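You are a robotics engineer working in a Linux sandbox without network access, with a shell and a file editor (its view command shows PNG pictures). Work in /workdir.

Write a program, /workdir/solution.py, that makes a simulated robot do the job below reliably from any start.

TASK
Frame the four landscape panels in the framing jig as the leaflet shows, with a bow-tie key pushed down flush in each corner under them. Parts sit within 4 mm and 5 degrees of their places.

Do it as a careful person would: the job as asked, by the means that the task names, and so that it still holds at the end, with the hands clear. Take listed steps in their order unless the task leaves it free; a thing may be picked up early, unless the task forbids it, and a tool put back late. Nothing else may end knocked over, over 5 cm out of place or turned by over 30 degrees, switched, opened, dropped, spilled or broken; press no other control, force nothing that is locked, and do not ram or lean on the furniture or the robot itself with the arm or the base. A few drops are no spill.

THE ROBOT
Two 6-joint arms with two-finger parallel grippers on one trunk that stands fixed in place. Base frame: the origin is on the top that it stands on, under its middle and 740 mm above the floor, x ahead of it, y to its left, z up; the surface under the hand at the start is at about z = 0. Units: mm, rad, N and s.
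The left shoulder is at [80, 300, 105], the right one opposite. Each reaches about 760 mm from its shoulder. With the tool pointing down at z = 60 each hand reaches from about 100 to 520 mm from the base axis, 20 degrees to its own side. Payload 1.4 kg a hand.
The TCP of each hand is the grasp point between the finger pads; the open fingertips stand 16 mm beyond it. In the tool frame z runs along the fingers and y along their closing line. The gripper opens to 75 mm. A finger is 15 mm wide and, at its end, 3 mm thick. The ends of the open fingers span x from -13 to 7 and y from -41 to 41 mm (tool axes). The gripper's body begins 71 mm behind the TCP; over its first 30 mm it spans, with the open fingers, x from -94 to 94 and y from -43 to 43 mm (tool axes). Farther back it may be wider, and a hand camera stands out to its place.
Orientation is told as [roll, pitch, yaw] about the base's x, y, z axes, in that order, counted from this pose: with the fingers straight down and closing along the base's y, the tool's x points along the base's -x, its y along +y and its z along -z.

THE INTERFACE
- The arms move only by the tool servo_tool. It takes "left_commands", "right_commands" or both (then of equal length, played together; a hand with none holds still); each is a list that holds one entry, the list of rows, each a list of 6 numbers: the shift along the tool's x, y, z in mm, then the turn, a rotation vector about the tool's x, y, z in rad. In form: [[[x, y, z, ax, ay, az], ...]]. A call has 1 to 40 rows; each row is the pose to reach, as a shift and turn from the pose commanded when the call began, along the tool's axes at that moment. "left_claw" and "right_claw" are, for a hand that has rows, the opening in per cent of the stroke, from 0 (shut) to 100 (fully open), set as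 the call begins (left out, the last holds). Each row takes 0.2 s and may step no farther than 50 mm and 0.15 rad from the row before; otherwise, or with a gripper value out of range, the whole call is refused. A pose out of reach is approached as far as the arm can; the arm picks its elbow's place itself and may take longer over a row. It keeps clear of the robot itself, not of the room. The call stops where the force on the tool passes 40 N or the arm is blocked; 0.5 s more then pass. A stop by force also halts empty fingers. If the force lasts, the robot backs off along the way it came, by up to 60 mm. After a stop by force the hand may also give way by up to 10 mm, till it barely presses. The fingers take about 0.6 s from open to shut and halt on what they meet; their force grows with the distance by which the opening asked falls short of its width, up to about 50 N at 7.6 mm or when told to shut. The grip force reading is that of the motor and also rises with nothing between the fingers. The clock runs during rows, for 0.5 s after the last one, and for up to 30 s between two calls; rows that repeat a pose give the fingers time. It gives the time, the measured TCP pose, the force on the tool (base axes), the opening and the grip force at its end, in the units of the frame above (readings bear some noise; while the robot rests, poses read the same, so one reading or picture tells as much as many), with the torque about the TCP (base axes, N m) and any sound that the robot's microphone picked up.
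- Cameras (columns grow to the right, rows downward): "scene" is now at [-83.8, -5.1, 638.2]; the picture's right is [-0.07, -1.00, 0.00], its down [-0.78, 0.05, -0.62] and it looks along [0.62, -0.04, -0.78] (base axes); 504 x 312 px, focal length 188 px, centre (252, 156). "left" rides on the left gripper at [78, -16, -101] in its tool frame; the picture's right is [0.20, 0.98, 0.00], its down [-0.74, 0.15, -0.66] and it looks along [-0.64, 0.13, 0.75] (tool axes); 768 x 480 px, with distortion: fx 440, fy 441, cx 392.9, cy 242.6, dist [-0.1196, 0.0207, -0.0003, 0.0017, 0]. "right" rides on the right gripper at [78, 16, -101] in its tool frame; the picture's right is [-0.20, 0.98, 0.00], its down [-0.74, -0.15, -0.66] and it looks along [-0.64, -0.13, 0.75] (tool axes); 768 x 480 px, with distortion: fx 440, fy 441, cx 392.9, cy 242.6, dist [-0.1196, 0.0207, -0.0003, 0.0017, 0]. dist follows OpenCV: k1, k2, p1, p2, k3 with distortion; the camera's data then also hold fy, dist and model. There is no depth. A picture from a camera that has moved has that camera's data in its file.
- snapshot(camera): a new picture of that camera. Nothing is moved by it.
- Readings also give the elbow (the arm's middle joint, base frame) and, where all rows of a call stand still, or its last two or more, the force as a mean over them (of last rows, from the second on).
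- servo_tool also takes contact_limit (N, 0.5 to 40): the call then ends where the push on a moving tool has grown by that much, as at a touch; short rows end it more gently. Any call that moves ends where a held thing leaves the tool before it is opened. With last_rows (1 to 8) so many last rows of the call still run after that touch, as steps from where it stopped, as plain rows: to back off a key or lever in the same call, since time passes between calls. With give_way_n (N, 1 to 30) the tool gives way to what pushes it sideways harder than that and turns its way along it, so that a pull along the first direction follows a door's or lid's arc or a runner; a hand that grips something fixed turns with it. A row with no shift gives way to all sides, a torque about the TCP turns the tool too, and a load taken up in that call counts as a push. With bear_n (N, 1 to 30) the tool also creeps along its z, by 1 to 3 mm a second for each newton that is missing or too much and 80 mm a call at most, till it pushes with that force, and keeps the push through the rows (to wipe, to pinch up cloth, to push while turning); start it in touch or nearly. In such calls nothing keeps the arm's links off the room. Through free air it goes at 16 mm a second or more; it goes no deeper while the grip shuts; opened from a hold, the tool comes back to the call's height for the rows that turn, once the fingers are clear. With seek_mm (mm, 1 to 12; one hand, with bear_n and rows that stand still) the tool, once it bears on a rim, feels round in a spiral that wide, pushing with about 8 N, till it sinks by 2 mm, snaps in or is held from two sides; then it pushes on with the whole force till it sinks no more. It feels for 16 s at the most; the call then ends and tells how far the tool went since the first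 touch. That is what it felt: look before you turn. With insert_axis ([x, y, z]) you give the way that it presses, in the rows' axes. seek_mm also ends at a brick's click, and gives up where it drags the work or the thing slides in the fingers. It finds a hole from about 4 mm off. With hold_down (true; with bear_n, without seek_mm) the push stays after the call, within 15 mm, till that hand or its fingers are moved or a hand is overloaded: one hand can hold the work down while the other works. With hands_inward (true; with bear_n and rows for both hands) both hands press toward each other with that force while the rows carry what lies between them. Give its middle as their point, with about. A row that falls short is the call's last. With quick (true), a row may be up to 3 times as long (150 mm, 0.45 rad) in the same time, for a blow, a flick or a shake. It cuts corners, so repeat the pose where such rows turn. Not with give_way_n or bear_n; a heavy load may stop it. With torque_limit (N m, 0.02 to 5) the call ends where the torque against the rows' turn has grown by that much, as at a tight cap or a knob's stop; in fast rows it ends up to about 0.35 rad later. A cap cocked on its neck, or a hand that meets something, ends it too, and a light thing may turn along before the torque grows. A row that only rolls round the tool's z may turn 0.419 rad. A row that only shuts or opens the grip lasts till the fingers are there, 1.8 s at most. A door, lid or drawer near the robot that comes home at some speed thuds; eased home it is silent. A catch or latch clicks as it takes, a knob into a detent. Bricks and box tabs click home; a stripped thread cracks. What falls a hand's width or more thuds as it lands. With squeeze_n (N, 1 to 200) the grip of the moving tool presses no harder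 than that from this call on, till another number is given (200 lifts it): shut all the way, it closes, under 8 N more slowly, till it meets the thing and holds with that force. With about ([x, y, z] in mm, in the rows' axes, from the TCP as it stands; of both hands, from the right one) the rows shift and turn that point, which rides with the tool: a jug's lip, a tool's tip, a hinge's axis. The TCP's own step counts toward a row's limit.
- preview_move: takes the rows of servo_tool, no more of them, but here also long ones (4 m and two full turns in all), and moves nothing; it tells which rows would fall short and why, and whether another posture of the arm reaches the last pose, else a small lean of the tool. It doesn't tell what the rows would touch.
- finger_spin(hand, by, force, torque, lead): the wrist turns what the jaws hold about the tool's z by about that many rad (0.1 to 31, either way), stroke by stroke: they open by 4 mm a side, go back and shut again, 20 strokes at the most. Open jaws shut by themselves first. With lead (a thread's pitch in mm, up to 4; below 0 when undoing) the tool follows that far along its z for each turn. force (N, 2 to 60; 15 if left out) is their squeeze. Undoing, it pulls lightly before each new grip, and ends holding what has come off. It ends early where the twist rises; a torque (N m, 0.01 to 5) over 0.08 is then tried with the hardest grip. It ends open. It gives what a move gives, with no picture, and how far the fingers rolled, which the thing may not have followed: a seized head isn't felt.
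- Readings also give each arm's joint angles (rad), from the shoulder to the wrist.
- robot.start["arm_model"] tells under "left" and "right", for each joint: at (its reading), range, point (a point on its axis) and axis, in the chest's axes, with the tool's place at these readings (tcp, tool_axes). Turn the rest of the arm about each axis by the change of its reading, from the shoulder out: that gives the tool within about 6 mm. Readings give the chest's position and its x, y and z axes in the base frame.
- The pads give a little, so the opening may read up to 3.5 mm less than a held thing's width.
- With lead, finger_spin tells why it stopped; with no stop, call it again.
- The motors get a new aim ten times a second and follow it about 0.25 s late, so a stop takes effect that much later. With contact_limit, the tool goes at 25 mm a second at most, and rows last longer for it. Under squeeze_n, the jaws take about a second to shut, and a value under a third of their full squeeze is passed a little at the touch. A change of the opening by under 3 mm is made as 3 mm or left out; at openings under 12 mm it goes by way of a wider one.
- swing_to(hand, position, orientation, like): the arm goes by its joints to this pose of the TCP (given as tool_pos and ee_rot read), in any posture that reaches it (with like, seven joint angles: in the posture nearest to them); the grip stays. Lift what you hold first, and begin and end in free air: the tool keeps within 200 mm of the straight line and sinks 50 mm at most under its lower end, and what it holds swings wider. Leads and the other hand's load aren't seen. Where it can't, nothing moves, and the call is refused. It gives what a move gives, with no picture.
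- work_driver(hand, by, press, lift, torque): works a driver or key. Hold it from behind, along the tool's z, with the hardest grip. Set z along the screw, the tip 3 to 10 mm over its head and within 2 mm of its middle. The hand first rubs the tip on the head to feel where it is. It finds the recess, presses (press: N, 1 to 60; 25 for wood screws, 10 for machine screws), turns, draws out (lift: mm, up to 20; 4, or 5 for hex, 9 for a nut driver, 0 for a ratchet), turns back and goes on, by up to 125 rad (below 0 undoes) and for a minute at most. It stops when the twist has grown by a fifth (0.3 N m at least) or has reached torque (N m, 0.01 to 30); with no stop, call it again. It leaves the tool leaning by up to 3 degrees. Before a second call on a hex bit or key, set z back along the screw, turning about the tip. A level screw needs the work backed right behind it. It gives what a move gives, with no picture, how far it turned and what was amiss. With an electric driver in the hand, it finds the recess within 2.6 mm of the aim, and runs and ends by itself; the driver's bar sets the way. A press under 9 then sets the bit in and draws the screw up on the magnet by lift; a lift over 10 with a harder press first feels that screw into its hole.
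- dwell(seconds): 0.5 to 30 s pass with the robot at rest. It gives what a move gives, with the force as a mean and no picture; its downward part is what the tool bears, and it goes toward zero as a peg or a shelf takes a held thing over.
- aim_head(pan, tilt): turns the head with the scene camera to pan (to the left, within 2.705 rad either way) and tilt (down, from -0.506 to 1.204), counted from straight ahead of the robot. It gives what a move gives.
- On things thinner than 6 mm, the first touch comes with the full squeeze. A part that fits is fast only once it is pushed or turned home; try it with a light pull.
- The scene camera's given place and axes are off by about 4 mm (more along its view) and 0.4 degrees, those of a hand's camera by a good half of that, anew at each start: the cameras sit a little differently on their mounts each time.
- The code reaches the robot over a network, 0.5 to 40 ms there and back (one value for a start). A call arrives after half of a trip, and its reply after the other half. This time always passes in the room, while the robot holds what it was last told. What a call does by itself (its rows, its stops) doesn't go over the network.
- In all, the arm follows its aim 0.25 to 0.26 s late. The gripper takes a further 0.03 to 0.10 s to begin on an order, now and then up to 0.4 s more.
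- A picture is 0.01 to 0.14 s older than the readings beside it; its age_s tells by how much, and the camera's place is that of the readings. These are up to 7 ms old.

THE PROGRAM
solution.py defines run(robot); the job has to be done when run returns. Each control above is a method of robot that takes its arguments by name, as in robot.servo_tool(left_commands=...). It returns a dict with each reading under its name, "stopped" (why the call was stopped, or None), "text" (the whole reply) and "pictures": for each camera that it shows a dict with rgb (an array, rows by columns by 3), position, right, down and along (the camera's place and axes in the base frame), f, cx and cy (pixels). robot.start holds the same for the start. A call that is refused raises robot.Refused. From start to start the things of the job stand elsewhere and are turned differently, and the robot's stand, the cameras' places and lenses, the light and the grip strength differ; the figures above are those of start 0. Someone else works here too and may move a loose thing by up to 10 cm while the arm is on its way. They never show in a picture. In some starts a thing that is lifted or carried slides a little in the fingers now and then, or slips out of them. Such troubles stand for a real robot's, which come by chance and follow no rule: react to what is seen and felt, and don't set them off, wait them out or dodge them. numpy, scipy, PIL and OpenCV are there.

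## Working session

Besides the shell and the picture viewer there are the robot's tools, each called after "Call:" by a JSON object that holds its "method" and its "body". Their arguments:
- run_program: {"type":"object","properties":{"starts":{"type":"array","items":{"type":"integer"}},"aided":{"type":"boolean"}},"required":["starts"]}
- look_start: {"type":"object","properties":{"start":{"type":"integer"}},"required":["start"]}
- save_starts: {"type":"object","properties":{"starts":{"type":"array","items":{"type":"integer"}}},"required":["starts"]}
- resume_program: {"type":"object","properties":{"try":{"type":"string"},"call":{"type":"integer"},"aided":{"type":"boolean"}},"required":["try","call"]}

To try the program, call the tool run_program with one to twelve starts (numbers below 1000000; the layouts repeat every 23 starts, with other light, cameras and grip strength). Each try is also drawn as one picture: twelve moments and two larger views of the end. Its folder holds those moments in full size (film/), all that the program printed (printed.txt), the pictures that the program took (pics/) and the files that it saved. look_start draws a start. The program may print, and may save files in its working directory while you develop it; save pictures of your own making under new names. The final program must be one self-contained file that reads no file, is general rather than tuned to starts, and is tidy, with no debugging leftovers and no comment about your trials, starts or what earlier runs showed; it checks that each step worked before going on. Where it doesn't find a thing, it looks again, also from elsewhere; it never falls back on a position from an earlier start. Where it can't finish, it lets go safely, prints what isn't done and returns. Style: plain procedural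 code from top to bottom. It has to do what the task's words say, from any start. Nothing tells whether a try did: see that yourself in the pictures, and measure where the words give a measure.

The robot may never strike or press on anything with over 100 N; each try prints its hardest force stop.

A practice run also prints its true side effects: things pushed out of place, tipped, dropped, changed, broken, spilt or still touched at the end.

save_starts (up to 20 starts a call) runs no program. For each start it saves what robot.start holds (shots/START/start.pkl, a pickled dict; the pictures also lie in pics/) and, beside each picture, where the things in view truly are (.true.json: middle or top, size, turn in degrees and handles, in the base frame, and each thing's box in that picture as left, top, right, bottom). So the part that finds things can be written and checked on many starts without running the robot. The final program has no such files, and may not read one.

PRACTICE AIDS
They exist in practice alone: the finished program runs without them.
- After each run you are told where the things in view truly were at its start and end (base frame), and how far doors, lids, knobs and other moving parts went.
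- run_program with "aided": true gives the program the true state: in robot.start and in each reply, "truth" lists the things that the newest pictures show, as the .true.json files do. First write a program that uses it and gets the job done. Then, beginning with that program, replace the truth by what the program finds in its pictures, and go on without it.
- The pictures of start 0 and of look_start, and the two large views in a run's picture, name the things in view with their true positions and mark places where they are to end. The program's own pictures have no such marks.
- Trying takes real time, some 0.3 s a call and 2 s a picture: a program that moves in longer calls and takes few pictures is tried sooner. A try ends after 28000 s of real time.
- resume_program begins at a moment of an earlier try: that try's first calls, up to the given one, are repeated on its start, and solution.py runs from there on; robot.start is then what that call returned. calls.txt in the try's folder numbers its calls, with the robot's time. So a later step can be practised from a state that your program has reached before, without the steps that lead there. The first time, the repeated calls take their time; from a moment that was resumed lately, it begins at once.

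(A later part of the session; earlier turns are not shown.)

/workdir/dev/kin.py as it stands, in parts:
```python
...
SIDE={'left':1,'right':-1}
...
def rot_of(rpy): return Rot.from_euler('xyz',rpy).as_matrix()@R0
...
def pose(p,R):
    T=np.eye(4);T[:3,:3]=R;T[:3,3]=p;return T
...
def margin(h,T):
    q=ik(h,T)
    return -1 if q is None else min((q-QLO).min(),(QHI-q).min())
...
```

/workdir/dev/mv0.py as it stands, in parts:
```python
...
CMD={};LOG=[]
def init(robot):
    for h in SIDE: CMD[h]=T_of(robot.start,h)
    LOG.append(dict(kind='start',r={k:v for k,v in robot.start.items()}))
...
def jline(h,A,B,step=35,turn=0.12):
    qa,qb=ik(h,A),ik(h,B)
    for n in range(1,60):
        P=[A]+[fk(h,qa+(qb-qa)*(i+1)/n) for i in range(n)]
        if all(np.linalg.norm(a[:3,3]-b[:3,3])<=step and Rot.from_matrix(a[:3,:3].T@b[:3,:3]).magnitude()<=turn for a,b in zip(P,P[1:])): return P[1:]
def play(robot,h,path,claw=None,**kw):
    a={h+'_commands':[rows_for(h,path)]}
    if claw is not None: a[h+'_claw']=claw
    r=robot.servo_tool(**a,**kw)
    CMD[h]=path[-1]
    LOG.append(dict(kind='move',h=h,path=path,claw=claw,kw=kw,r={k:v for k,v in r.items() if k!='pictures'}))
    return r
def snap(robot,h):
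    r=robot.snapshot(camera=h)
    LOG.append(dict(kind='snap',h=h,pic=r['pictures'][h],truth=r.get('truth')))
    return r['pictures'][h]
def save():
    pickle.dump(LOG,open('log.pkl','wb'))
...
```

View /workdir/pics/a.png

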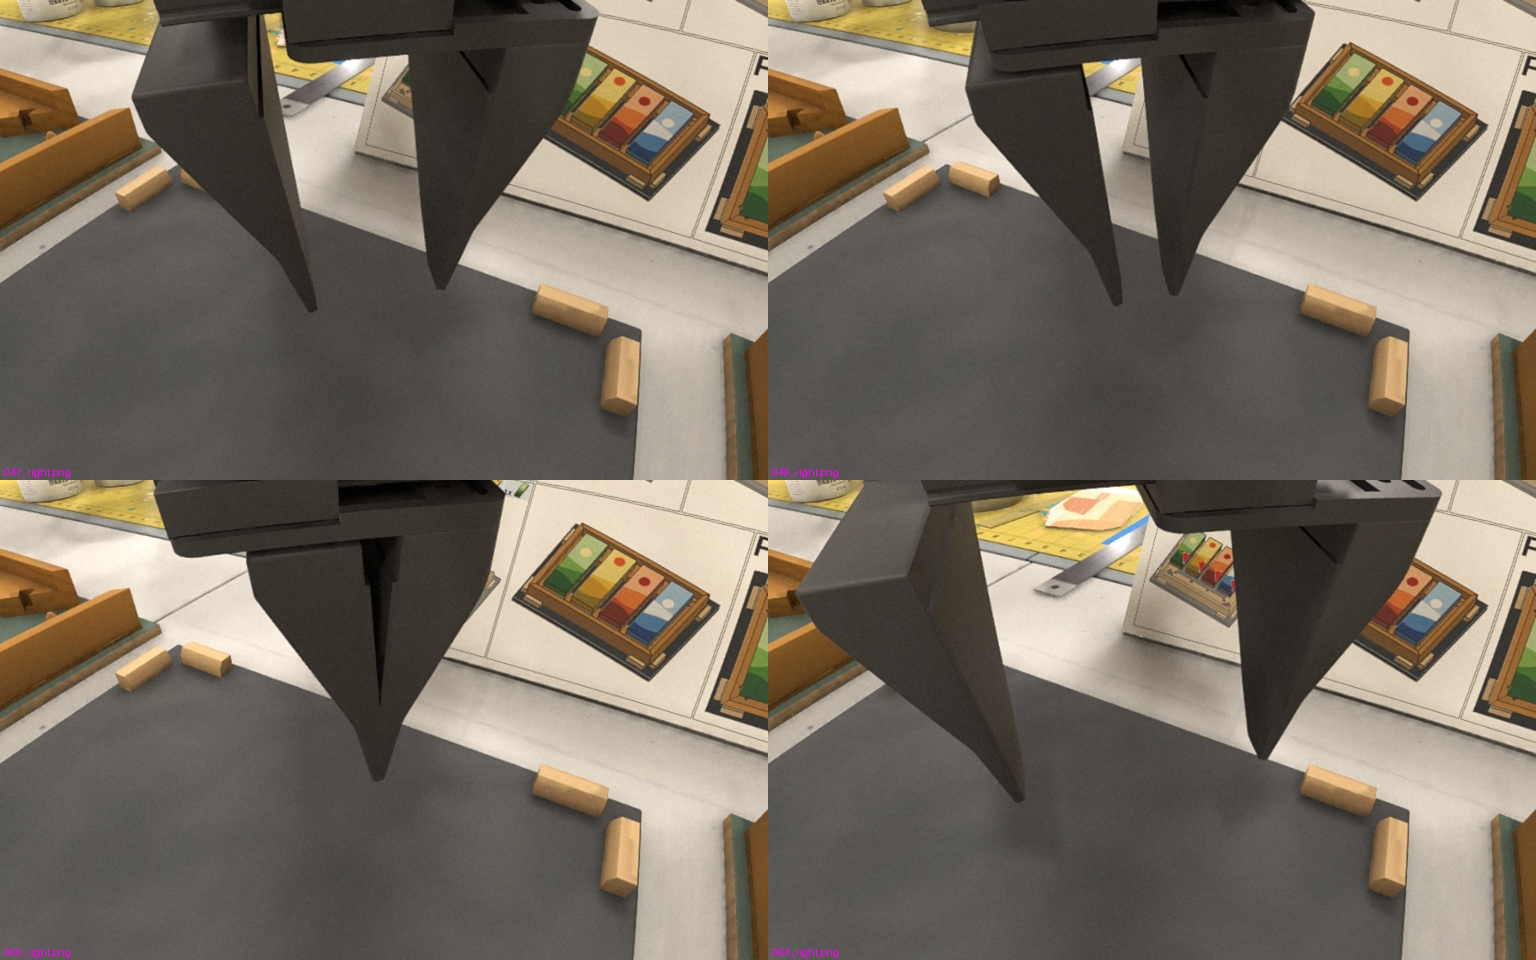

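```bash
cd /workdir; cat > dev/exp4.py <<'E'
def run(robot):
    init(robot)
    for h in SIDE:
        s=SIDE[h]
        for az in (90,):
            a=np.radians(az)*s
            T=pose([60+230*np.cos(a),300*s+230*np.sin(a),130],rot_of([0,0.0,a]))
            play(robot,h,jline(h,CMD[h],T)+[T])
        for w in (100,60,30,14,0):
            r=play(robot,h,[CMD[h]]*3,claw=w);snap(robot,h)
        play(robot,h,[CMD[h]],claw=100)
    robot.aim_head(pan=0,tilt=1.0);snap(robot,'scene')
    robot.aim_head(pan=-0.5,tilt=1.0);snap(robot,'scene')
    robot.aim_head(pan=0.4,tilt=1.0);snap(robot,'scene')
    if abs(robot.start['right_tool_pos'][0]-186)<1:
        T=pose([300,-90,130],rot_of([0,0,0]))
        play(robot,'right',jline('right',CMD['right'],T)+[T],claw=40)
        for p,pitch in(([300,80,130],-0.7),([300,100,130],-0.5)):
            T=pose(p,rot_of([0,pitch,-1.57]));print(margin('left',T))
            play(robot,'left',jline('left',CMD['left'],T)+[T]);snap(robot,'left')
    save()
E
cat dev/kin.py dev/mv0.py dev/exp4.py > solution.py; sed -i 's/if e\[.kind.\]==.snap.: out.append(dict(h=e\[.h.\],pic=e\[.pic.\],r=last\[e\[.h.\]\]\[.r.\],cmd=last\[e\[.h.\]\]\[.path.\]\[-1\],truth=e\[.truth.\]))/if e["kind"]=="snap": m=last.get(e["h"],last.get("right"));out.append(dict(h=e["h"],pic=e["pic"],r=m["r"],cmd=m["path"][-1],truth=e["truth"]))/' dev/vis0.py; grep -n '"snap"' dev/vis0.py | cut -c1-80
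```

```text
124:        if e["kind"]=="snap": m=last.get(e["h"],last.get("right"));out.appen
```

Call:
{"method": "run_program", "body": {"starts": [11,0,6], "aided": true}}

```text
start 11: the program ran to its end; ended at 39 s after 35 calls; force stops 0; side effects: none; picture: runs/009_start11/film.png
truly, at the start (base frame, mm): framing jig middle [276.0, -126.0, 13.0], turned 174.0 degrees; long frame rail middle [306.0, 98.0, 27.0], turned 2.0 degrees; short frame rail middle [447.0, 291.0, 27.0], turned -59.0 degrees; bow-tie key middle [178.0, 172.0, 16.0], turned 11.0 degrees; bow-tie key middle [156.0, 269.0, 16.0], turned -22.0 degrees; long frame rail middle [319.0, -318.0, 27.0], turned 177.0 degrees; short frame rail middle [428.0, -478.0, 27.0], turned 87.0 degrees; bow-tie key middle [178.0, -365.0, 16.0], turned 58.0 degrees; bow-tie key middle [203.0, -557.0, 16.0], turned -128.0 degrees; green landscape panel middle [345.0, -463.0, 21.0], turned 174.0 degrees; yellow landscape panel middle [253.0, 240.0, 21.0], turned 1.0 degrees; orange landscape panel middle [216.0, -424.0, 21.0], turned 84.0 degrees; blue landscape panel middle [327.0, 277.0, 21.0], turned 7.0 degrees; moulding board middle [302.0, 212.0, 5.0], turned -88.0 degrees; picture board middle [312.0, -431.0, 5.0], turned -93.0 degrees; paint pail middle [778.0, 357.0, 88.0], turned 12.0 degrees
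truly, at the end (base frame, mm): framing jig middle [276.0, -126.0, 13.0], turned 174.0 degrees; long frame rail middle [306.0, 98.0, 27.0], turned 2.0 degrees; short frame rail middle [447.0, 291.0, 27.0], turned -59.0 degrees; bow-tie key middle [178.0, 172.0, 16.0], turned 11.0 degrees; bow-tie key middle [156.0, 269.0, 16.0], turned -22.0 degrees; long frame rail middle [319.0, -318.0, 27.0], turned 177.0 degrees; short frame rail middle [428.0, -478.0, 27.0], turned 87.0 degrees; bow-tie key middle [203.0, -557.0, 16.0], turned -128.0 degrees; green landscape panel middle [345.0, -463.0, 21.0], turned 174.0 degrees; yellow landscape panel middle [253.0, 240.0, 21.0], turned 1.0 degrees; orange landscape panel middle [216.0, -424.0, 21.0], turned 84.0 degrees; blue landscape panel middle [327.0, 277.0, 21.0], turned 7.0 degrees; moulding board middle [302.0, 212.0, 5.0], turned -88.0 degrees; framing leaflet middle [604.0, -285.0, 133.0], turned -88.0 degrees; picture board middle [312.0, -431.0, 5.0], turned -93.0 degrees
0.6786988352852716
0.502822476860229

start 0: the program ran to its end; ended at 27 s after 30 calls; force stops 0; side effects: none; picture: runs/009_start0/film.png
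truly, at the start (base frame, mm): framing jig middle [287.0, -130.0, 13.0], turned 3.0 degrees; long frame rail middle [319.0, 79.0, 27.0], turned -2.0 degrees; short frame rail middle [470.0, 271.0, 27.0], turned -86.0 degrees; bow-tie key middle [187.0, 156.0, 16.0], turned 151.0 degrees; bow-tie key middle [162.0, 295.0, 13.0], turned -174.0 degrees; long frame rail middle [312.0, -390.0, 27.0], turned 178.0 degrees; short frame rail middle [426.0, -547.0, 27.0], turned 88.0 degrees; bow-tie key middle [119.0, -528.0, 7.0], turned -81.0 degrees; green landscape panel middle [343.0, -534.0, 21.0], turned 175.0 degrees; yellow landscape panel middle [276.0, 312.0, 21.0], turned 179.0 degrees; orange landscape panel middle [246.0, -591.0, 21.0], turned -5.0 degrees; blue landscape panel middle [360.0, 221.0, 21.0], turned 1.0 degrees; moulding board middle [323.0, 192.0, 5.0], turned -92.0 degrees; framing leaflet middle [628.0, -279.0, 133.0], turned -92.0 degrees; picture board middle [309.0, -504.0, 5.0], turned -92.0 degrees; paint pail middle [778.0, 307.0, 88.0], turned 12.0 degrees
truly, at the end (base frame, mm): framing jig middle [287.0, -130.0, 13.0], turned 3.0 degrees; long frame rail middle [319.0, 79.0, 27.0], turned -2.0 degrees; short frame rail middle [470.0, 271.0, 27.0], turned -86.0 degrees; bow-tie key middle [187.0, 156.0, 16.0], turned 151.0 degrees; bow-tie key middle [162.0, 295.0, 13.0], turned -174.0 degrees; long frame rail middle [312.0, -390.0, 27.0], turned 178.0 degrees; short frame rail middle [426.0, -547.0, 27.0], turned 88.0 degrees; bow-tie key middle [190.0, -437.0, 16.0], turned 70.0 degrees; bow-tie key middle [119.0, -528.0, 7.0], turned -81.0 degrees; green landscape panel middle [343.0, -534.0, 21.0], turned 175.0 degrees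; yellow landscape panel middle [276.0, 312.0, 21.0], turned 179.0 degrees; orange landscape panel middle [246.0, -591.0, 21.0], turned -5.0 degrees; blue landscape panel middle [360.0, 221.0, 21.0], turned 1.0 degrees; picture board middle [309.0, -504.0, 5.0], turned -92.0 degrees

start 6: the program ran to its end; ended at 28 s after 30 calls; force stops 0; side effects: none; picture: runs/009_start6/film.png
truly, at the start (base frame, mm): framing jig middle [315.0, -150.0, 13.0], turned -90.0 degrees; long frame rail middle [315.0, 66.0, 27.0], turned 0.0 degrees; short frame rail middle [424.0, 253.0, 27.0], turned -90.0 degrees; bow-tie key middle [131.0, -39.0, 7.0], turned 109.0 degrees; bow-tie key middle [169.0, 305.0, 16.0], turned 138.0 degrees; long frame rail middle [322.0, -377.0, 27.0], turned 178.0 degrees; short frame rail middle [454.0, -529.0, 27.0], turned 88.0 degrees; bow-tie key middle [141.0, -625.0, 7.0], turned -15.0 degrees; green landscape panel middle [351.0, -522.0, 21.0], turned 175.0 degrees; yellow landscape panel middle [250.0, 241.0, 21.0], turned -179.0 degrees; orange landscape panel middle [274.0, -555.0, 21.0], turned 2.0 degrees; blue landscape panel middle [350.0, 210.0, 21.0], turned 3.0 degrees; moulding board middle [315.0, 180.0, 5.0], turned -90.0 degrees; framing leaflet middle [606.0, -303.0, 133.0], turned -92.0 degrees; picture board middle [317.0, -491.0, 5.0], turned -92.0 degrees; paint pail middle [778.0, 307.0, 88.0], turned 12.0 degrees
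truly, at the end (base frame, mm): framing jig middle [315.0, -150.0, 13.0], turned -90.0 degrees; long frame rail middle [315.0, 66.0, 27.0], turned 0.0 degrees; short frame rail middle [424.0, 253.0, 27.0], turned -90.0 degrees; bow-tie key middle [131.0, -39.0, 7.0], turned 109.0 degrees; bow-tie key middle [169.0, 305.0, 16.0], turned 138.0 degrees; long frame rail middle [322.0, -377.0, 27.0], turned 178.0 degrees; short frame rail middle [454.0, -529.0, 27.0], turned 88.0 degrees; bow-tie key middle [280.0, -452.0, 16.0], turned -17.0 degrees; bow-tie key middle [141.0, -625.0, 7.0], turned -15.0 degrees; green landscape panel middle [351.0, -522.0, 21.0], turned 175.0 degrees; yellow landscape panel middle [250.0, 241.0, 21.0], turned -179.0 degrees; orange landscape panel middle [274.0, -555.0, 21.0], turned 2.0 degrees; blue landscape panel middle [350.0, 210.0, 21.0], turned 3.0 degrees; picture board middle [317.0, -491.0, 5.0], turned -92.0 degrees; moulding board middle [315.0, 180.0, 5.0], turned -90.0 degrees
```

```bash
cd /workdir; ls; ls dev runs; cat dev/kin.py dev/mv0.py
```

```text
dev
pics
runs
shots
solution.py
start0
tab.py
dev:
base0.py
exp1.py
exp2.py
exp3.py
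exp4.py
jigfit.pkl
kin.py
kin_test.py
mont.py
mv0.py
railfit.pkl
t1.py
t2.py
t3.py
t4.py
t5.py
vis0.py

runs:
002_start1
004_start0
005_start3
006_start3
007_start3
007_start5
008_start5
009_start0
009_start11
009_start6
import numpy as np
from scipy.spatial.transform import Rotation as Rot
R0=np.diag([-1.,1,-1])
SIDE={'left':1,'right':-1}
QLO=np.array([-2.583,-1.536,0.035,-1.536,0.035,-2.059]);QHI=np.array([3.019,2.059,3.054,1.536,3.107,2.059])
def rot_of(rpy): return Rot.from_euler('xyz',rpy).as_matrix()@R0
def rpy_of(R): return Rot.from_matrix(R@R0).as_euler('xyz')
def pose(p,R):
    T=np.eye(4);T[:3,:3]=R;T[:3,3]=p;return T
def inv(T):
    return pose(-T[:3,:3].T@T[:3,3],T[:3,:3].T)
def rotv(w): return Rot.from_rotvec(w).as_matrix()
def joints(h):
    s=SIDE[h]
    P=np.array([[60,300*s,0],[80,300*s,105],[80,300*s,369],[20,300*s,614],[20,300*s,688],[20,300*s,688.]])
    A=np.array([[0,0,-s],[0,1,0],[0,1,0],[0,1,0],[-s,0,0],[0,1,0.]])
    T=pose([64,133.7*s,688],np.array([[1,0,0],[0,0,-s],[0,s,0.]]))
    return P,A,T
def fk(h,q,frames=False):
    P,A,T0=joints(h)
    M=np.eye(4);ax=[]
    for p,a,t in zip(P,A,q):
        ax.append((M[:3,:3]@p+M[:3,3],M[:3,:3]@a))
        R=rotv(a*t);M=M@pose(p-R@p,R)
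    return (M@T0,ax) if frames else M@T0
def ik(h,T):
    s=SIDE[h]
    x,z=T[:3,0],T[:3,2]
    W=T[:3,3]-166.3*z-44*x
    d=W[:2]-[60,300*s]
    az=np.arctan2(d[1],d[0])
    er=np.array([np.cos(az),np.sin(az),0]);et=np.array([-np.sin(az),np.cos(az),0])
    zr,zt,zz=z@er,z@et,z[2]
    q5=np.arccos(np.clip(-s*zt,-1,1))
    phi=np.arctan2(zr,zz)%(2*np.pi)
    r=np.hypot(*d)-20-74*np.sin(phi);hgt=W[2]-105-74*np.cos(phi)
    L1,L2=264,np.hypot(60,245)
    c=(r*r+hgt*hgt-L1*L1-L2*L2)/(2*L1*L2)
    if abs(c)>1: return None
    e=np.arccos(c)
    q2=np.arctan2(r,hgt)-np.arctan2(L2*np.sin(e),L1+L2*np.cos(e))
    q3=e+np.arctan2(60,245)
    a5=np.cos(phi)*er-np.sin(phi)*np.array([0,0,1.])
    q6=np.arctan2(np.cross(a5,x)@z,a5@x)*-s
    return np.array([-s*az,q2,q3,phi-q2-q3,q5,q6])
def margin(h,T):
    q=ik(h,T)
    return -1 if q is None else min((q-QLO).min(),(QHI-q).min())
def q_of(r,h):
    q=r[h+'_joint angles'];return np.array(q[:2]+q[3:])
def T_of(r,h): return pose(r[h+'_tool_pos'],rot_of(r[h+'_ee_rot']))
import time,pickle
CMD={};LOG=[]
def init(robot):
    for h in SIDE: CMD[h]=T_of(robot.start,h)
    LOG.append(dict(kind='start',r={k:v for k,v in robot.start.items()}))
def rows_for(h,path):
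    B=inv(CMD[h]);rows=[]
    for T in path:
        D=B@T;rows.append([float(v) for v in np.r_[D[:3,3],Rot.from_matrix(D[:3,:3]).as_rotvec()]])
    return rows
def line(A,B,step=35,turn=0.12):
    w=Rot.from_matrix(A[:3,:3].T@B[:3,:3]).as_rotvec();d=B[:3,3]-A[:3,3]
    n=int(max(1,np.ceil(np.linalg.norm(d)/step),np.ceil(np.linalg.norm(w)/turn)))
    return [pose(A[:3,3]+d*(i+1)/n,A[:3,:3]@rotv(w*(i+1)/n)) for i in range(n)]
def jline(h,A,B,step=35,turn=0.12):
    qa,qb=ik(h,A),ik(h,B)
    for n in range(1,60):
        P=[A]+[fk(h,qa+(qb-qa)*(i+1)/n) for i in range(n)]
        if all(np.linalg.norm(a[:3,3]-b[:3,3])<=step and Rot.from_matrix(a[:3,:3].T@b[:3,:3]).magnitude()<=turn for a,b in zip(P,P[1:])): return P[1:]
def play(robot,h,path,claw=None,**kw):
    a={h+'_commands':[rows_for(h,path)]}
    if claw is not None: a[h+'_claw']=claw
    r=robot.servo_tool(**a,**kw)
    CMD[h]=path[-1]
    LOG.append(dict(kind='move',h=h,path=path,claw=claw,kw=kw,r={k:v for k,v in r.items() if k!='pictures'}))
    return r
def snap(robot,h):
    r=robot.snapshot(camera=h)
    LOG.append(dict(kind='snap',h=h,pic=r['pictures'][h],truth=r.get('truth')))
    return r['pictures'][h]
def save():
    pickle.dump(LOG,open('log.pkl','wb'))
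def show(r,h,tag=''):
    print(tag,h,'cmd',np.round(CMD[h][:3,3],1),np.round(rpy_of(CMD[h][:3,:3]),3),'got',r[h+'_tool_pos'],r[h+'_ee_rot'],'F',r[h+'_force'],'w',r[h+'_grip_width'],r[h+'_finger_force'],'stop',r['stopped'],'t',r['t'])
CAM={'left':(np.array([78.4,-16,-100.6]),np.array([-.6436,.1328,.7535])),'right':(np.array([78,16,-99.8]),np.array([-.6436,-.1338,.7535]))}
def view_pose(h,P,dist,yaw,pitch,up=0.2):
    R=rot_of([0,pitch,yaw]);c,al=CAM[h]
    dn=np.array([-.74,.15*SIDE[h],-.66]);d=al-up*dn;d/=np.linalg.norm(d)
    return pose(np.array(P)-R@(c+d*dist),R)
```

```bash
cd /workdir; cat dev/vis0.py; cat dev/exp4.py; cat dev/mont.py
```

```text
import numpy as np,pickle
from scipy import ndimage as ndi
from PIL import Image,ImageDraw
from scipy.spatial import ConvexHull
from kin import *
np.set_printoptions(precision=3,suppress=True,linewidth=200)
def cam_pose(pic):
    R=np.array([pic['right'],pic['down'],pic['along']]).T
    u,_,v=np.linalg.svd(R)
    return pose(pic['position'],u@v)
def apply(T,X): return X@T[:3,:3].T+T[:3,3]
def project(pic,X):
    z=np.maximum(X[...,2],1.);x=X[...,0]/z;y=X[...,1]/z
    if 'dist' in pic:
        k1,k2,p1,p2,k3=pic['dist'];r2=np.minimum(x*x+y*y,3.);g=1+r2*(k1+r2*(k2+r2*k3))
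        x,y=x*g+2*p1*x*y+p2*(r2+2*x*x),y*g+p1*(r2+2*y*y)+2*p2*x*y
    return np.stack([pic['f']*x+pic['cx'],pic.get('fy',pic['f'])*y+pic['cy']],-1)
def rays(pic,uv):
    uv=np.array(uv,float).reshape(-1,2);f=np.array([pic['f'],pic.get('fy',pic['f'])])
    X=np.c_[(uv-[pic['cx'],pic['cy']])/f,np.ones(len(uv))]
    for _ in range(12): X[:,:2]+=(uv-project(pic,X*100))/f
    return X
def bilinear(img,P):
    H,W=img.shape[:2];x=np.clip(P[...,0],0,W-1.001);y=np.clip(P[...,1],0,H-1.001)
    i=y.astype(int);j=x.astype(int);a=(x-j)[...,None].astype(np.float32);b=(y-i)[...,None].astype(np.float32)
    F=img.reshape(H*W,-1);k=i*W+j
    return (F[k]*(1-a)+F[k+1]*a)*(1-b)+(F[k+W]*(1-a)+F[k+W+1]*a)*b
def hull(V):
    e=ConvexHull(V).equations
    return np.unique(np.round(e,6),axis=0)
def hidden(solids,C,X,eps=0.25):
    h=np.zeros(len(X),bool)
    for e in solids:
        a=e[:,:3]@C+e[:,3]+eps;b=X@e[:,:3].T+e[:,3]+eps
        with np.errstate(divide='ignore',invalid='ignore'): t=a/(a-b)
        out=((a>0)&(b>0)).any(1)
        t0=np.where((a>0)&(b<=0),t,0).max(1);t1=np.where((a<=0)&(b>0),t,1).min(1)
        h|=~out&(t0<t1)
    return h
def loop(P): return [(P[i],P[(i+1)%len(P)]) for i in range(len(P))]
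def at(P,z): return [np.array([x,y,z],float) for x,y in P]
def prism(P,z0,z1):
    a,b=at(P,z0),at(P,z1)
    return loop(a)+loop(b)+list(zip(a,b)),np.array(a+b)
JIG=dict(L=162,W=117,h=12,H=26,ix=144,iy=99,t=12,cw=4,ch=6,a0=104,a1=140,b0=59,b1=95)
def jig_model(p):
    E,V=prism([(p['L'],p['W']),(-p['L'],p['W']),(-p['L'],-p['W']),(p['L'],-p['W'])],0,p['h']);S=[V]
    E=E[4:8]
    prof=[(0,p['h']),(p['t'],p['h']),(p['t'],p['H']),(p['cw'],p['H']),(0,p['H']-p['ch'])]
    for sx in(1,-1):
        for sy in(1,-1):
            for f in (lambda u,z,e:[sx*(p['a0'],p['a1'])[e],sy*(p['iy']+u),z],lambda u,z,e:[sx*(p['ix']+u),sy*(p['b0'],p['b1'])[e],z]):
                a=[np.array(f(u,z,0),float) for u,z in prof];b=[np.array(f(u,z,1),float) for u,z in prof]
                E+=loop(a)+loop(b)+list(zip(a,b));S.append(np.array(a+b))
    return np.array(E),S
RAIL=dict(W=48,H=36,t=10,h=18,f=2.5,m=42,d=12.8,w0=4.6,w1=7.6)
def rail_model(p,L):
    W,t,h,H=p['W'],p['t'],p['h'],p['H'];y0=-24
    def mit(s,m,d): return (s*(L-(m+d)/2**.5),y0+(m-d)/2**.5)
    def notch(s): return [mit(s,p['m']-p['w0'],0),mit(s,p['m']-p['w1'],p['d']),mit(s,p['m']+p['w1'],p['d']),mit(s,p['m']+p['w0'],0)]
    o=[(L,y0),(L-t,y0+t),(-L+t,y0+t),(-L,y0)];base=[(L,y0),(L-W,y0+W),(-L+W,y0+W),(-L,y0)]
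    ledge=[o[1]]+notch(1)+[base[1],base[2]]+notch(-1)[::-1]+[o[2]]
    E=loop(at(o,H))+loop(at(ledge,h))+loop(at(base,0))
    for P,z0,z1 in[([o[0],o[3]],0,H),(o[1:3],h,H),(base[1:3],0,h),(notch(1)+notch(-1),p['f'],h)]:
        E+=list(zip(at(P,z0),at(P,z1)))
    S=[prism(o,0,H)[1],prism(base,0,p['f'])[1]]
    for s in(1,-1):
        n=notch(s)
        S+=[prism([(s*(L-t),y0+t),n[0],n[1],(n[1][0],y0+t)],0,h)[1],prism([n[2],n[3],(s*(L-W),y0+W),(n[2][0]-s*5,y0+W)],0,h)[1]]
    n,m=notch(1),notch(-1)
    S+=[prism([(n[1][0],y0+t),n[1],n[2],(n[2][0]-5,y0+W),(m[2][0]+5,y0+W),m[2],m[1],(m[1][0],y0+t)],0,h)[1]]
    return np.array(E),S
def samples(E,step=3.,end=1.0):
    I,T=[],[]
    for i,(a,b) in enumerate(E):
        l=np.linalg.norm(b-a);n=max(1,int((l-2*end)/step))
        t=(end+(np.arange(n)+.5)/n*(l-2*end))/l
        I+=[i]*n;T+=list(t)
    return np.array(I),np.array(T)
def pts(E,I,T):
    d=E[I,1]-E[I,0];return E[I,0]+d*T[:,None],d/np.linalg.norm(d,axis=1)[:,None]
def finger_mask(h):
    m=Image.new('L',(768,480))
    P=[[(84,0),(86,15),(122,98),(218,218),(255,282),(266,282),(278,252),(292,58),(362,61),(372,12),(545,32),(490,322),(503,324),(545,272),(695,155),(715,120),(650,10),(655,0)]] if h=='left' else [[(112,0),(112,20),(44,122),(62,162),(212,278),(255,328),(266,328),(212,35),(388,18),(398,58),(468,58),(484,258),(494,285),(505,285),(540,222),(638,98),(676,18),(672,0)]]
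    ImageDraw.Draw(m).polygon([(767-x,479-y) for x,y in P[0]],fill=1)
    return ndi.maximum_filter(np.array(m),11)
def image_edges(pic,M,X,D):
    Xc=apply(M,X);u=project(pic,Xc);t=project(pic,apply(M,X+D*.5))-u
    l=np.linalg.norm(t,axis=1);t/=np.maximum(l,1e-9)[:,None]
    return u,np.c_[-t[:,1],t[:,0]],l*2,Xc[:,2]
def usable(pic,u,z,mask):
    H,W=pic['rgb'].shape[:2]
    ok=(u[:,0]>3)&(u[:,0]<W-4)&(u[:,1]>3)&(u[:,1]<H-4)&(z>20)
    if mask is not None:
        ok[ok]=mask[u[ok,1].astype(int),u[ok,0].astype(int)]==0
    return ok
def search(img,u,n,reach):
    s=np.arange(-reach-1,reach+1.01,.5);t=np.c_[n[:,1],-n[:,0]]
    P=(u[:,None,None]+s[None,:,None,None]*n[:,None,None]+np.array([-1.5,0,1.5])[None,None,:,None]*t[:,None,None]).astype(np.float32)
    v=bilinear(img,P).mean(2)
    g=np.linalg.norm(v[:,2:]-v[:,:-2],axis=2);s=s[1:-1]
    pk=(g[:,1:-1]>=g[:,:-2])&(g[:,1:-1]>g[:,2:])
    sc=np.where(pk,np.minimum(g[:,1:-1],12)*np.exp(-.5*(s[1:-1]/(reach*.6))**2)+g[:,1:-1]*.01,0)
    k=sc.argmax(1)+1;i=np.arange(len(u));a,b,c=g[i,k-1],g[i,k],g[i,k+1]
    off=s[k]+.25*(a-c)/np.minimum(a-2*b+c,-1e-6)
    return off,np.where(sc.max(1)>0,b,0)
def prep(pic): return ndi.gaussian_filter(pic['rgb'].astype(np.float32),(.7,.7,0))
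def twist(v): return pose(v[:3],rotv(v[3:]))
def draw(pic,items,scale=1):
    im=np.array(Image.fromarray(pic['rgb']).resize((pic['rgb'].shape[1]*scale,pic['rgb'].shape[0]*scale),Image.BICUBIC))
    for u,col in items:
        for x,y in u:
            x,y=int(round((x+.5)*scale-.5)),int(round((y+.5)*scale-.5))
            if 0<=x<im.shape[1] and 0<=y<im.shape[0]: im[y,x]=col
    return im
def visible_pts(pic,M,model,mask=None,step=1.):
    E,S=model;X,D=pts(E,*samples(E,step,0));u,n,l,z=image_edges(pic,M,X,D)
    ok=usable(pic,u,z,mask)&~hidden([hull(v) for v in S],inv(M)[:3,3],X)
    return u[ok]
def load(run):
    L=pickle.load(open(f'runs/{run}/log.pkl','rb'));out=[];last={}
    for e in L:
        if e['kind']=='move': last[e['h']]=e
        if e["kind"]=="snap": m=last.get(e["h"],last.get("right"));out.append(dict(h=e["h"],pic=e["pic"],r=m["r"],cmd=m["path"][-1],truth=e["truth"]))
    return out
def flat(x,y,z,deg): return pose([x,y,z],rotv([0,0,np.radians(deg)]))
def sheet(ims,out,cols=3,scale=1.):
    from PIL import Image
    h,w=ims[0].shape[:2];w=int(w*scale);h=int(h*scale)
    W=Image.new('RGB',(w*cols,h*((len(ims)+cols-1)//cols)))
    for i,im in enumerate(ims): W.paste(Image.fromarray(np.ascontiguousarray(im)).resize((w,h),Image.LANCZOS),((i%cols)*w,(i//cols)*h))
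    W.save(out)
def jac(pic,M,X,n,G):
    """d(normal px)/d(twist) for twist applied in frame G (camera<-G)"""
    Xg=apply(inv(G)@M,X);u0=project(pic,apply(G,Xg));J=[]
    for k in range(6):
        v=np.zeros(6);v[k]=.05 if k<3 else 5e-4
        J.append(((project(pic,apply(G@twist(v),Xg))-u0)*n).sum(1)/v[k])
    return np.array(J).T
def fit_pose(pic,img,model,M,mask,reaches=(16,10,6,4,3,2,2),step=3.,hulls=None,extra=None):
    E,S=model;X0,D0=pts(E,*samples(E,step));hulls=hulls or [hull(v) for v in S]
    for it,reach in enumerate(reaches):
        if it%3==0:
            v=~hidden(hulls,inv(M)[:3,3],X0);X1,D1=X0[v],D0[v]
        u,n,l,z=image_edges(pic,M,X1,D1);ok=usable(pic,u,z,mask)&(l>.3)
        if ok.sum()<20: return M,0,0
        X,u,n=X1[ok],u[ok],n[ok]
        off,g=search(img,u,n,reach)
        G=pose(apply(M,X).mean(0),np.eye(3));J=jac(pic,M,X,n,G);x=np.zeros(6)
        for _ in range(6):
            r=off-J@x;w=np.clip((g-1.5)/6,0,1)/(1+(r/(reach*.2))**2)
            x=np.linalg.solve((J.T*w)@J+np.diag([.02]*3+[400]*3),(J.T*w)@off)
        M=G@twist(x)@inv(G)@M
    good=(np.abs(r)<.8)*np.clip((g-1.5)/4,0,1)
    return M,good.sum(),good.mean()
def multi(pic,model,M0,mask,n=14,seed=0):
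    rng=np.random.default_rng(seed);img=prep(pic);hl=[hull(v) for v in model[1]];best=None
    G=pose([0,0,180],np.eye(3))
    for k in range(n):
        M=M0 if k==0 else G@twist(np.r_[rng.normal(0,4,3),rng.normal(0,.035,3)])@inv(G)@M0
        r=fit_pose(pic,img,model,M,mask,hulls=hl,step=4)
        if best is None or r[1]>best[1]: best=r
    return best
def bundle(obs,fn,p,free,iters=5,reach=3):
    p=dict(p)
    for it in range(iters):
        H=np.eye(len(free))*1e-2;b=np.zeros(len(free));keep=[]
        for o in obs:
            pic,M=o['pic'],o['M'];E,S=fn(p,o);I,T=samples(E,2.);X,D=pts(E,I,T)
            u,n,l,z=image_edges(pic,M,X,D);ok=usable(pic,u,z,o['mask'])&(l>.3)&~hidden([hull(v) for v in S],inv(M)[:3,3],X)
            X,u,n,I,T=X[ok],u[ok],n[ok],I[ok],T[ok]
            off,g=search(o.setdefault('img',prep(pic)),u,n,reach)
            G=pose(apply(M,X).mean(0),np.eye(3));J=jac(pic,M,X,n,G)
            K=np.array([((project(pic,apply(M,pts(fn({**p,k:p[k]+.05},o)[0],I,T)[0]))-u)*n).sum(1)/.05 for k in free]).T
            w=np.clip((g-1.5)/6,0,1)/(1+(off/(reach*.25))**2)
            A=np.linalg.inv((J.T*w)@J+np.diag([.02]*3+[400]*3));B=(J.T*w)@K
            H+=(K.T*w)@K-B.T@A@B;b+=(K.T*w)@off-B.T@A@((J.T*w)@off);keep.append((G,A,B,(J.T*w)@off));o['rms']=np.sqrt((w*off**2).sum()/w.sum())
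        d=np.linalg.solve(H,b)
        for o,(G,A,B,c) in zip(obs,keep): o['M']=G@twist(A@(c-B@d))@inv(G)@o['M']
        for k,x in zip(free,d): p[k]+=x
        print({k:round(float(p[k]),2) for k in free},np.mean([o['rms'] for o in obs]).round(3))
    return p
def run(robot):
    init(robot)
    for h in SIDE:
        s=SIDE[h]
        for az in (90,):
            a=np.radians(az)*s
            T=pose([60+230*np.cos(a),300*s+230*np.sin(a),130],rot_of([0,0.0,a]))
            play(robot,h,jline(h,CMD[h],T)+[T])
        for w in (100,60,30,14,0):
            r=play(robot,h,[CMD[h]]*3,claw=w);snap(robot,h)
        play(robot,h,[CMD[h]],claw=100)
    robot.aim_head(pan=0,tilt=1.0);snap(robot,'scene')
    robot.aim_head(pan=-0.5,tilt=1.0);snap(robot,'scene')
    robot.aim_head(pan=0.4,tilt=1.0);snap(robot,'scene')
    if abs(robot.start['right_tool_pos'][0]-186)<1:
        T=pose([300,-90,130],rot_of([0,0,0]))
        play(robot,'right',jline('right',CMD['right'],T)+[T],claw=40)
        for p,pitch in(([300,80,130],-0.7),([300,100,130],-0.5)):
            T=pose(p,rot_of([0,pitch,-1.57]));print(margin('left',T))
            play(robot,'left',jline('left',CMD['left'],T)+[T]);snap(robot,'left')
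    save()
import sys,glob
from PIL import Image,ImageDraw
def mont(files,out,cols=3,scale=1.0,rot=True):
    w,h=int(768*scale),int(480*scale)
    W=Image.new('RGB',(w*cols,h*((len(files)+cols-1)//cols)))
    for i,f in enumerate(files):
        im=Image.open(f).convert('RGB')
        if rot and 'scene' not in f and 'film' not in f: im=im.rotate(180)
        im=im.resize((w,h),Image.LANCZOS);ImageDraw.Draw(im).text((4,h-14),f.split('/')[-1],fill=(255,0,255))
        W.paste(im,((i%cols)*w,(i//cols)*h))
    W.save(out)
if __name__=='__main__':
    mont(sys.argv[4:],sys.argv[1],int(sys.argv[2]),float(sys.argv[3]))
```

```bash
cd /workdir; ls runs/009_start11/pics | head -50; python3 dev/mont.py pics/m1.png 3 0.66 $(ls runs/009_start11/pics/*.png | grep -v 000_ | head -15)
```

```text
000_left.json
000_left.png
000_right.json
000_right.png
000_scene.json
000_scene.png
004_left.json
004_left.png
006_left.json
006_left.png
008_left.json
008_left.png
010_left.json
010_left.png
013_left.json
013_left.png
018_right.json
018_right.png
020_right.json
020_right.png
022_right.json
022_right.png
024_right.json
024_right.png
027_right.json
027_right.png
030_scene.json
030_scene.png
032_scene.json
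032_scene.png
034_scene.json
034_scene.png
038_left.json
038_left.png
040_left.json
040_left.png
```

View /workdir/pics/m1.png

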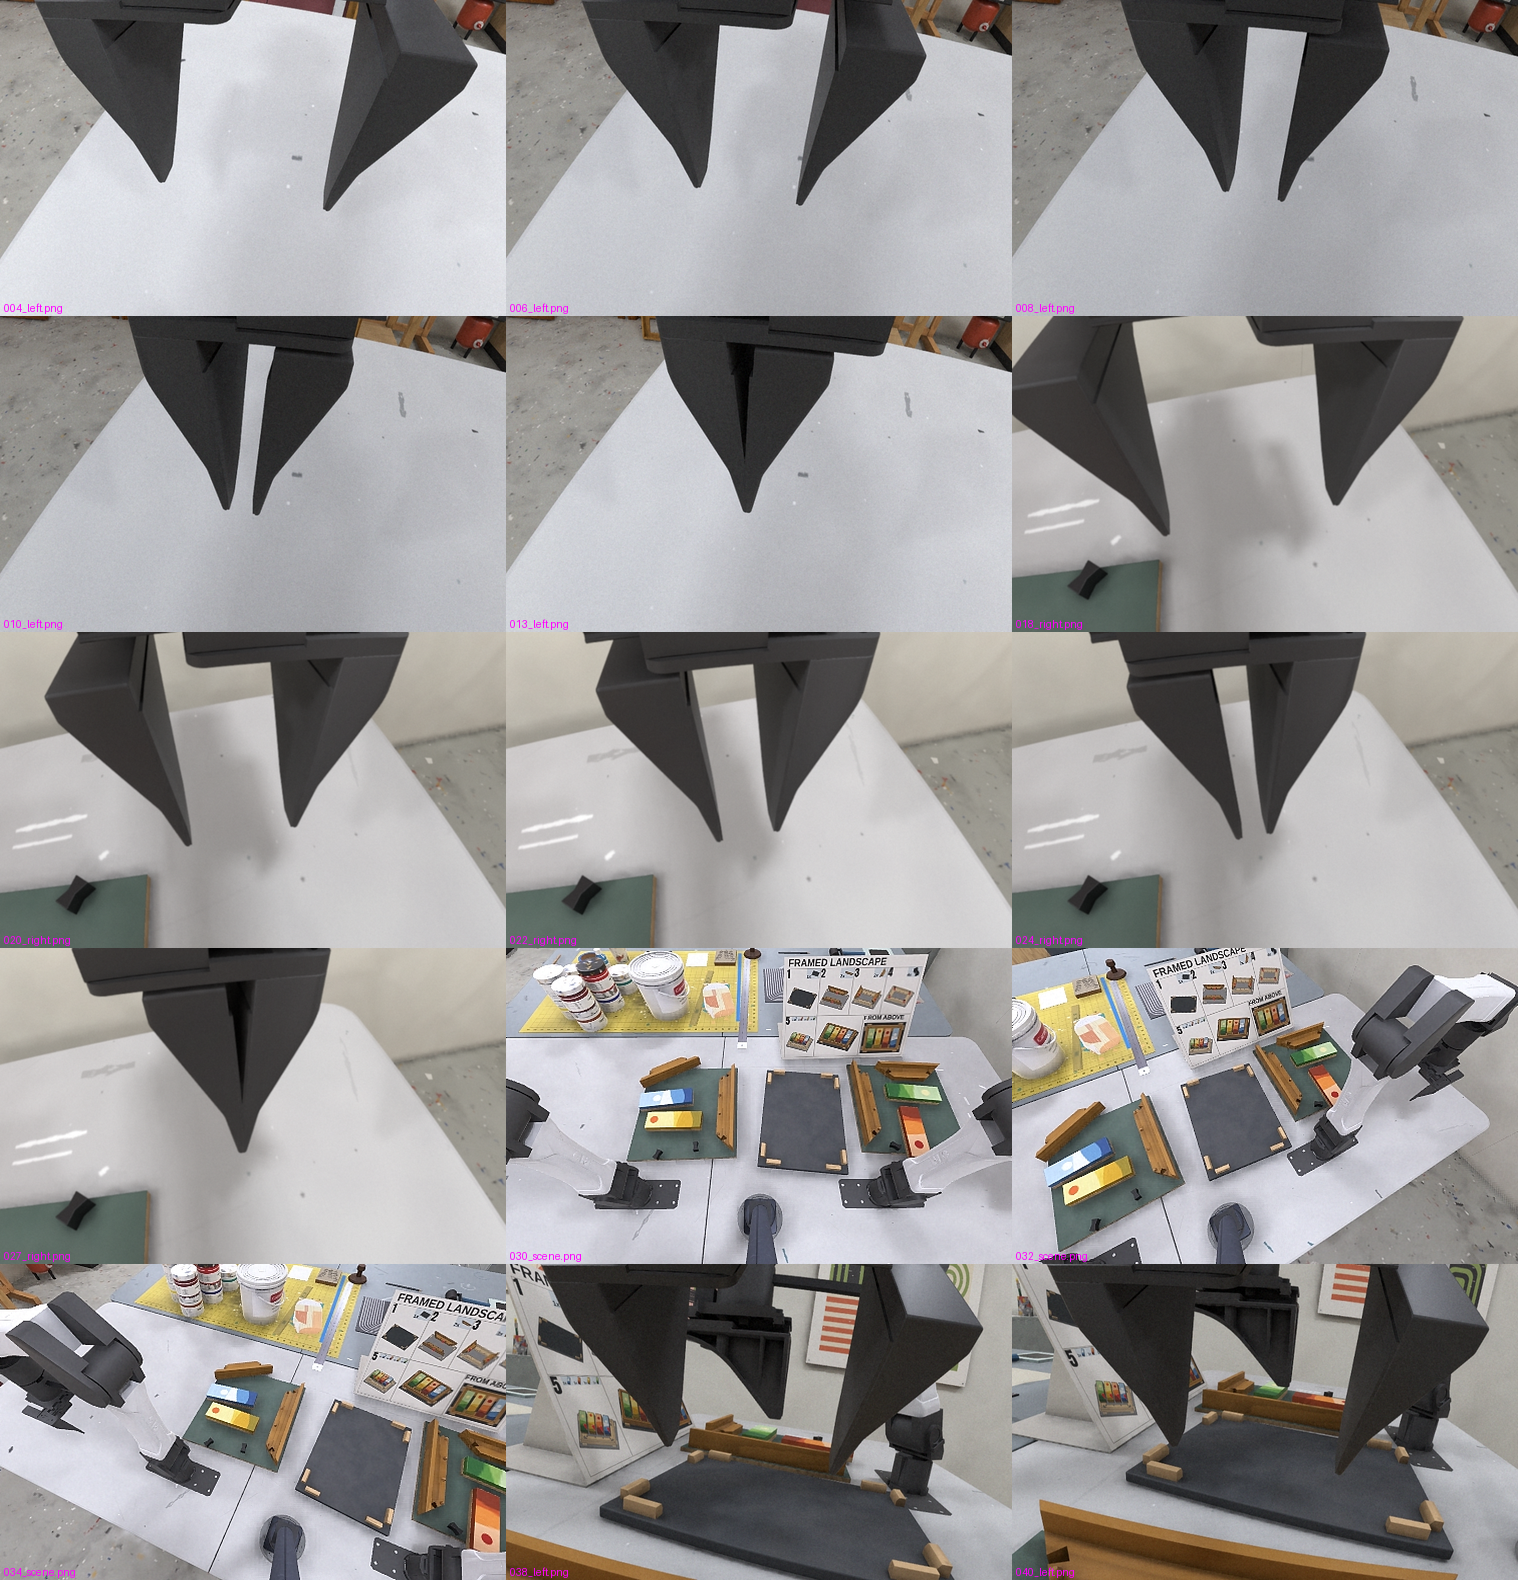

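```bash
cd /workdir; python3 - <<'E'
from PIL import Image,ImageOps
a=Image.open('runs/009_start11/pics/038_left.png').rotate(180).crop((250,0,500,260)).resize((750,780),Image.BICUBIC)
b=Image.open('runs/009_start11/pics/040_left.png').rotate(180).crop((250,0,500,260)).resize((750,780),Image.BICUBIC)
W=Image.new('RGB',(1500,780));W.paste(a,(0,0));W.paste(b,(750,0))
W=W.point(lambda v:255*(v/255)**.55);W.save('pics/m1.png')
Image.open('runs/009_start11/pics/030_scene.png').resize((1512,936),Image.BICUBIC).save('pics/m2.png')
E
```

```text
(no output)
```

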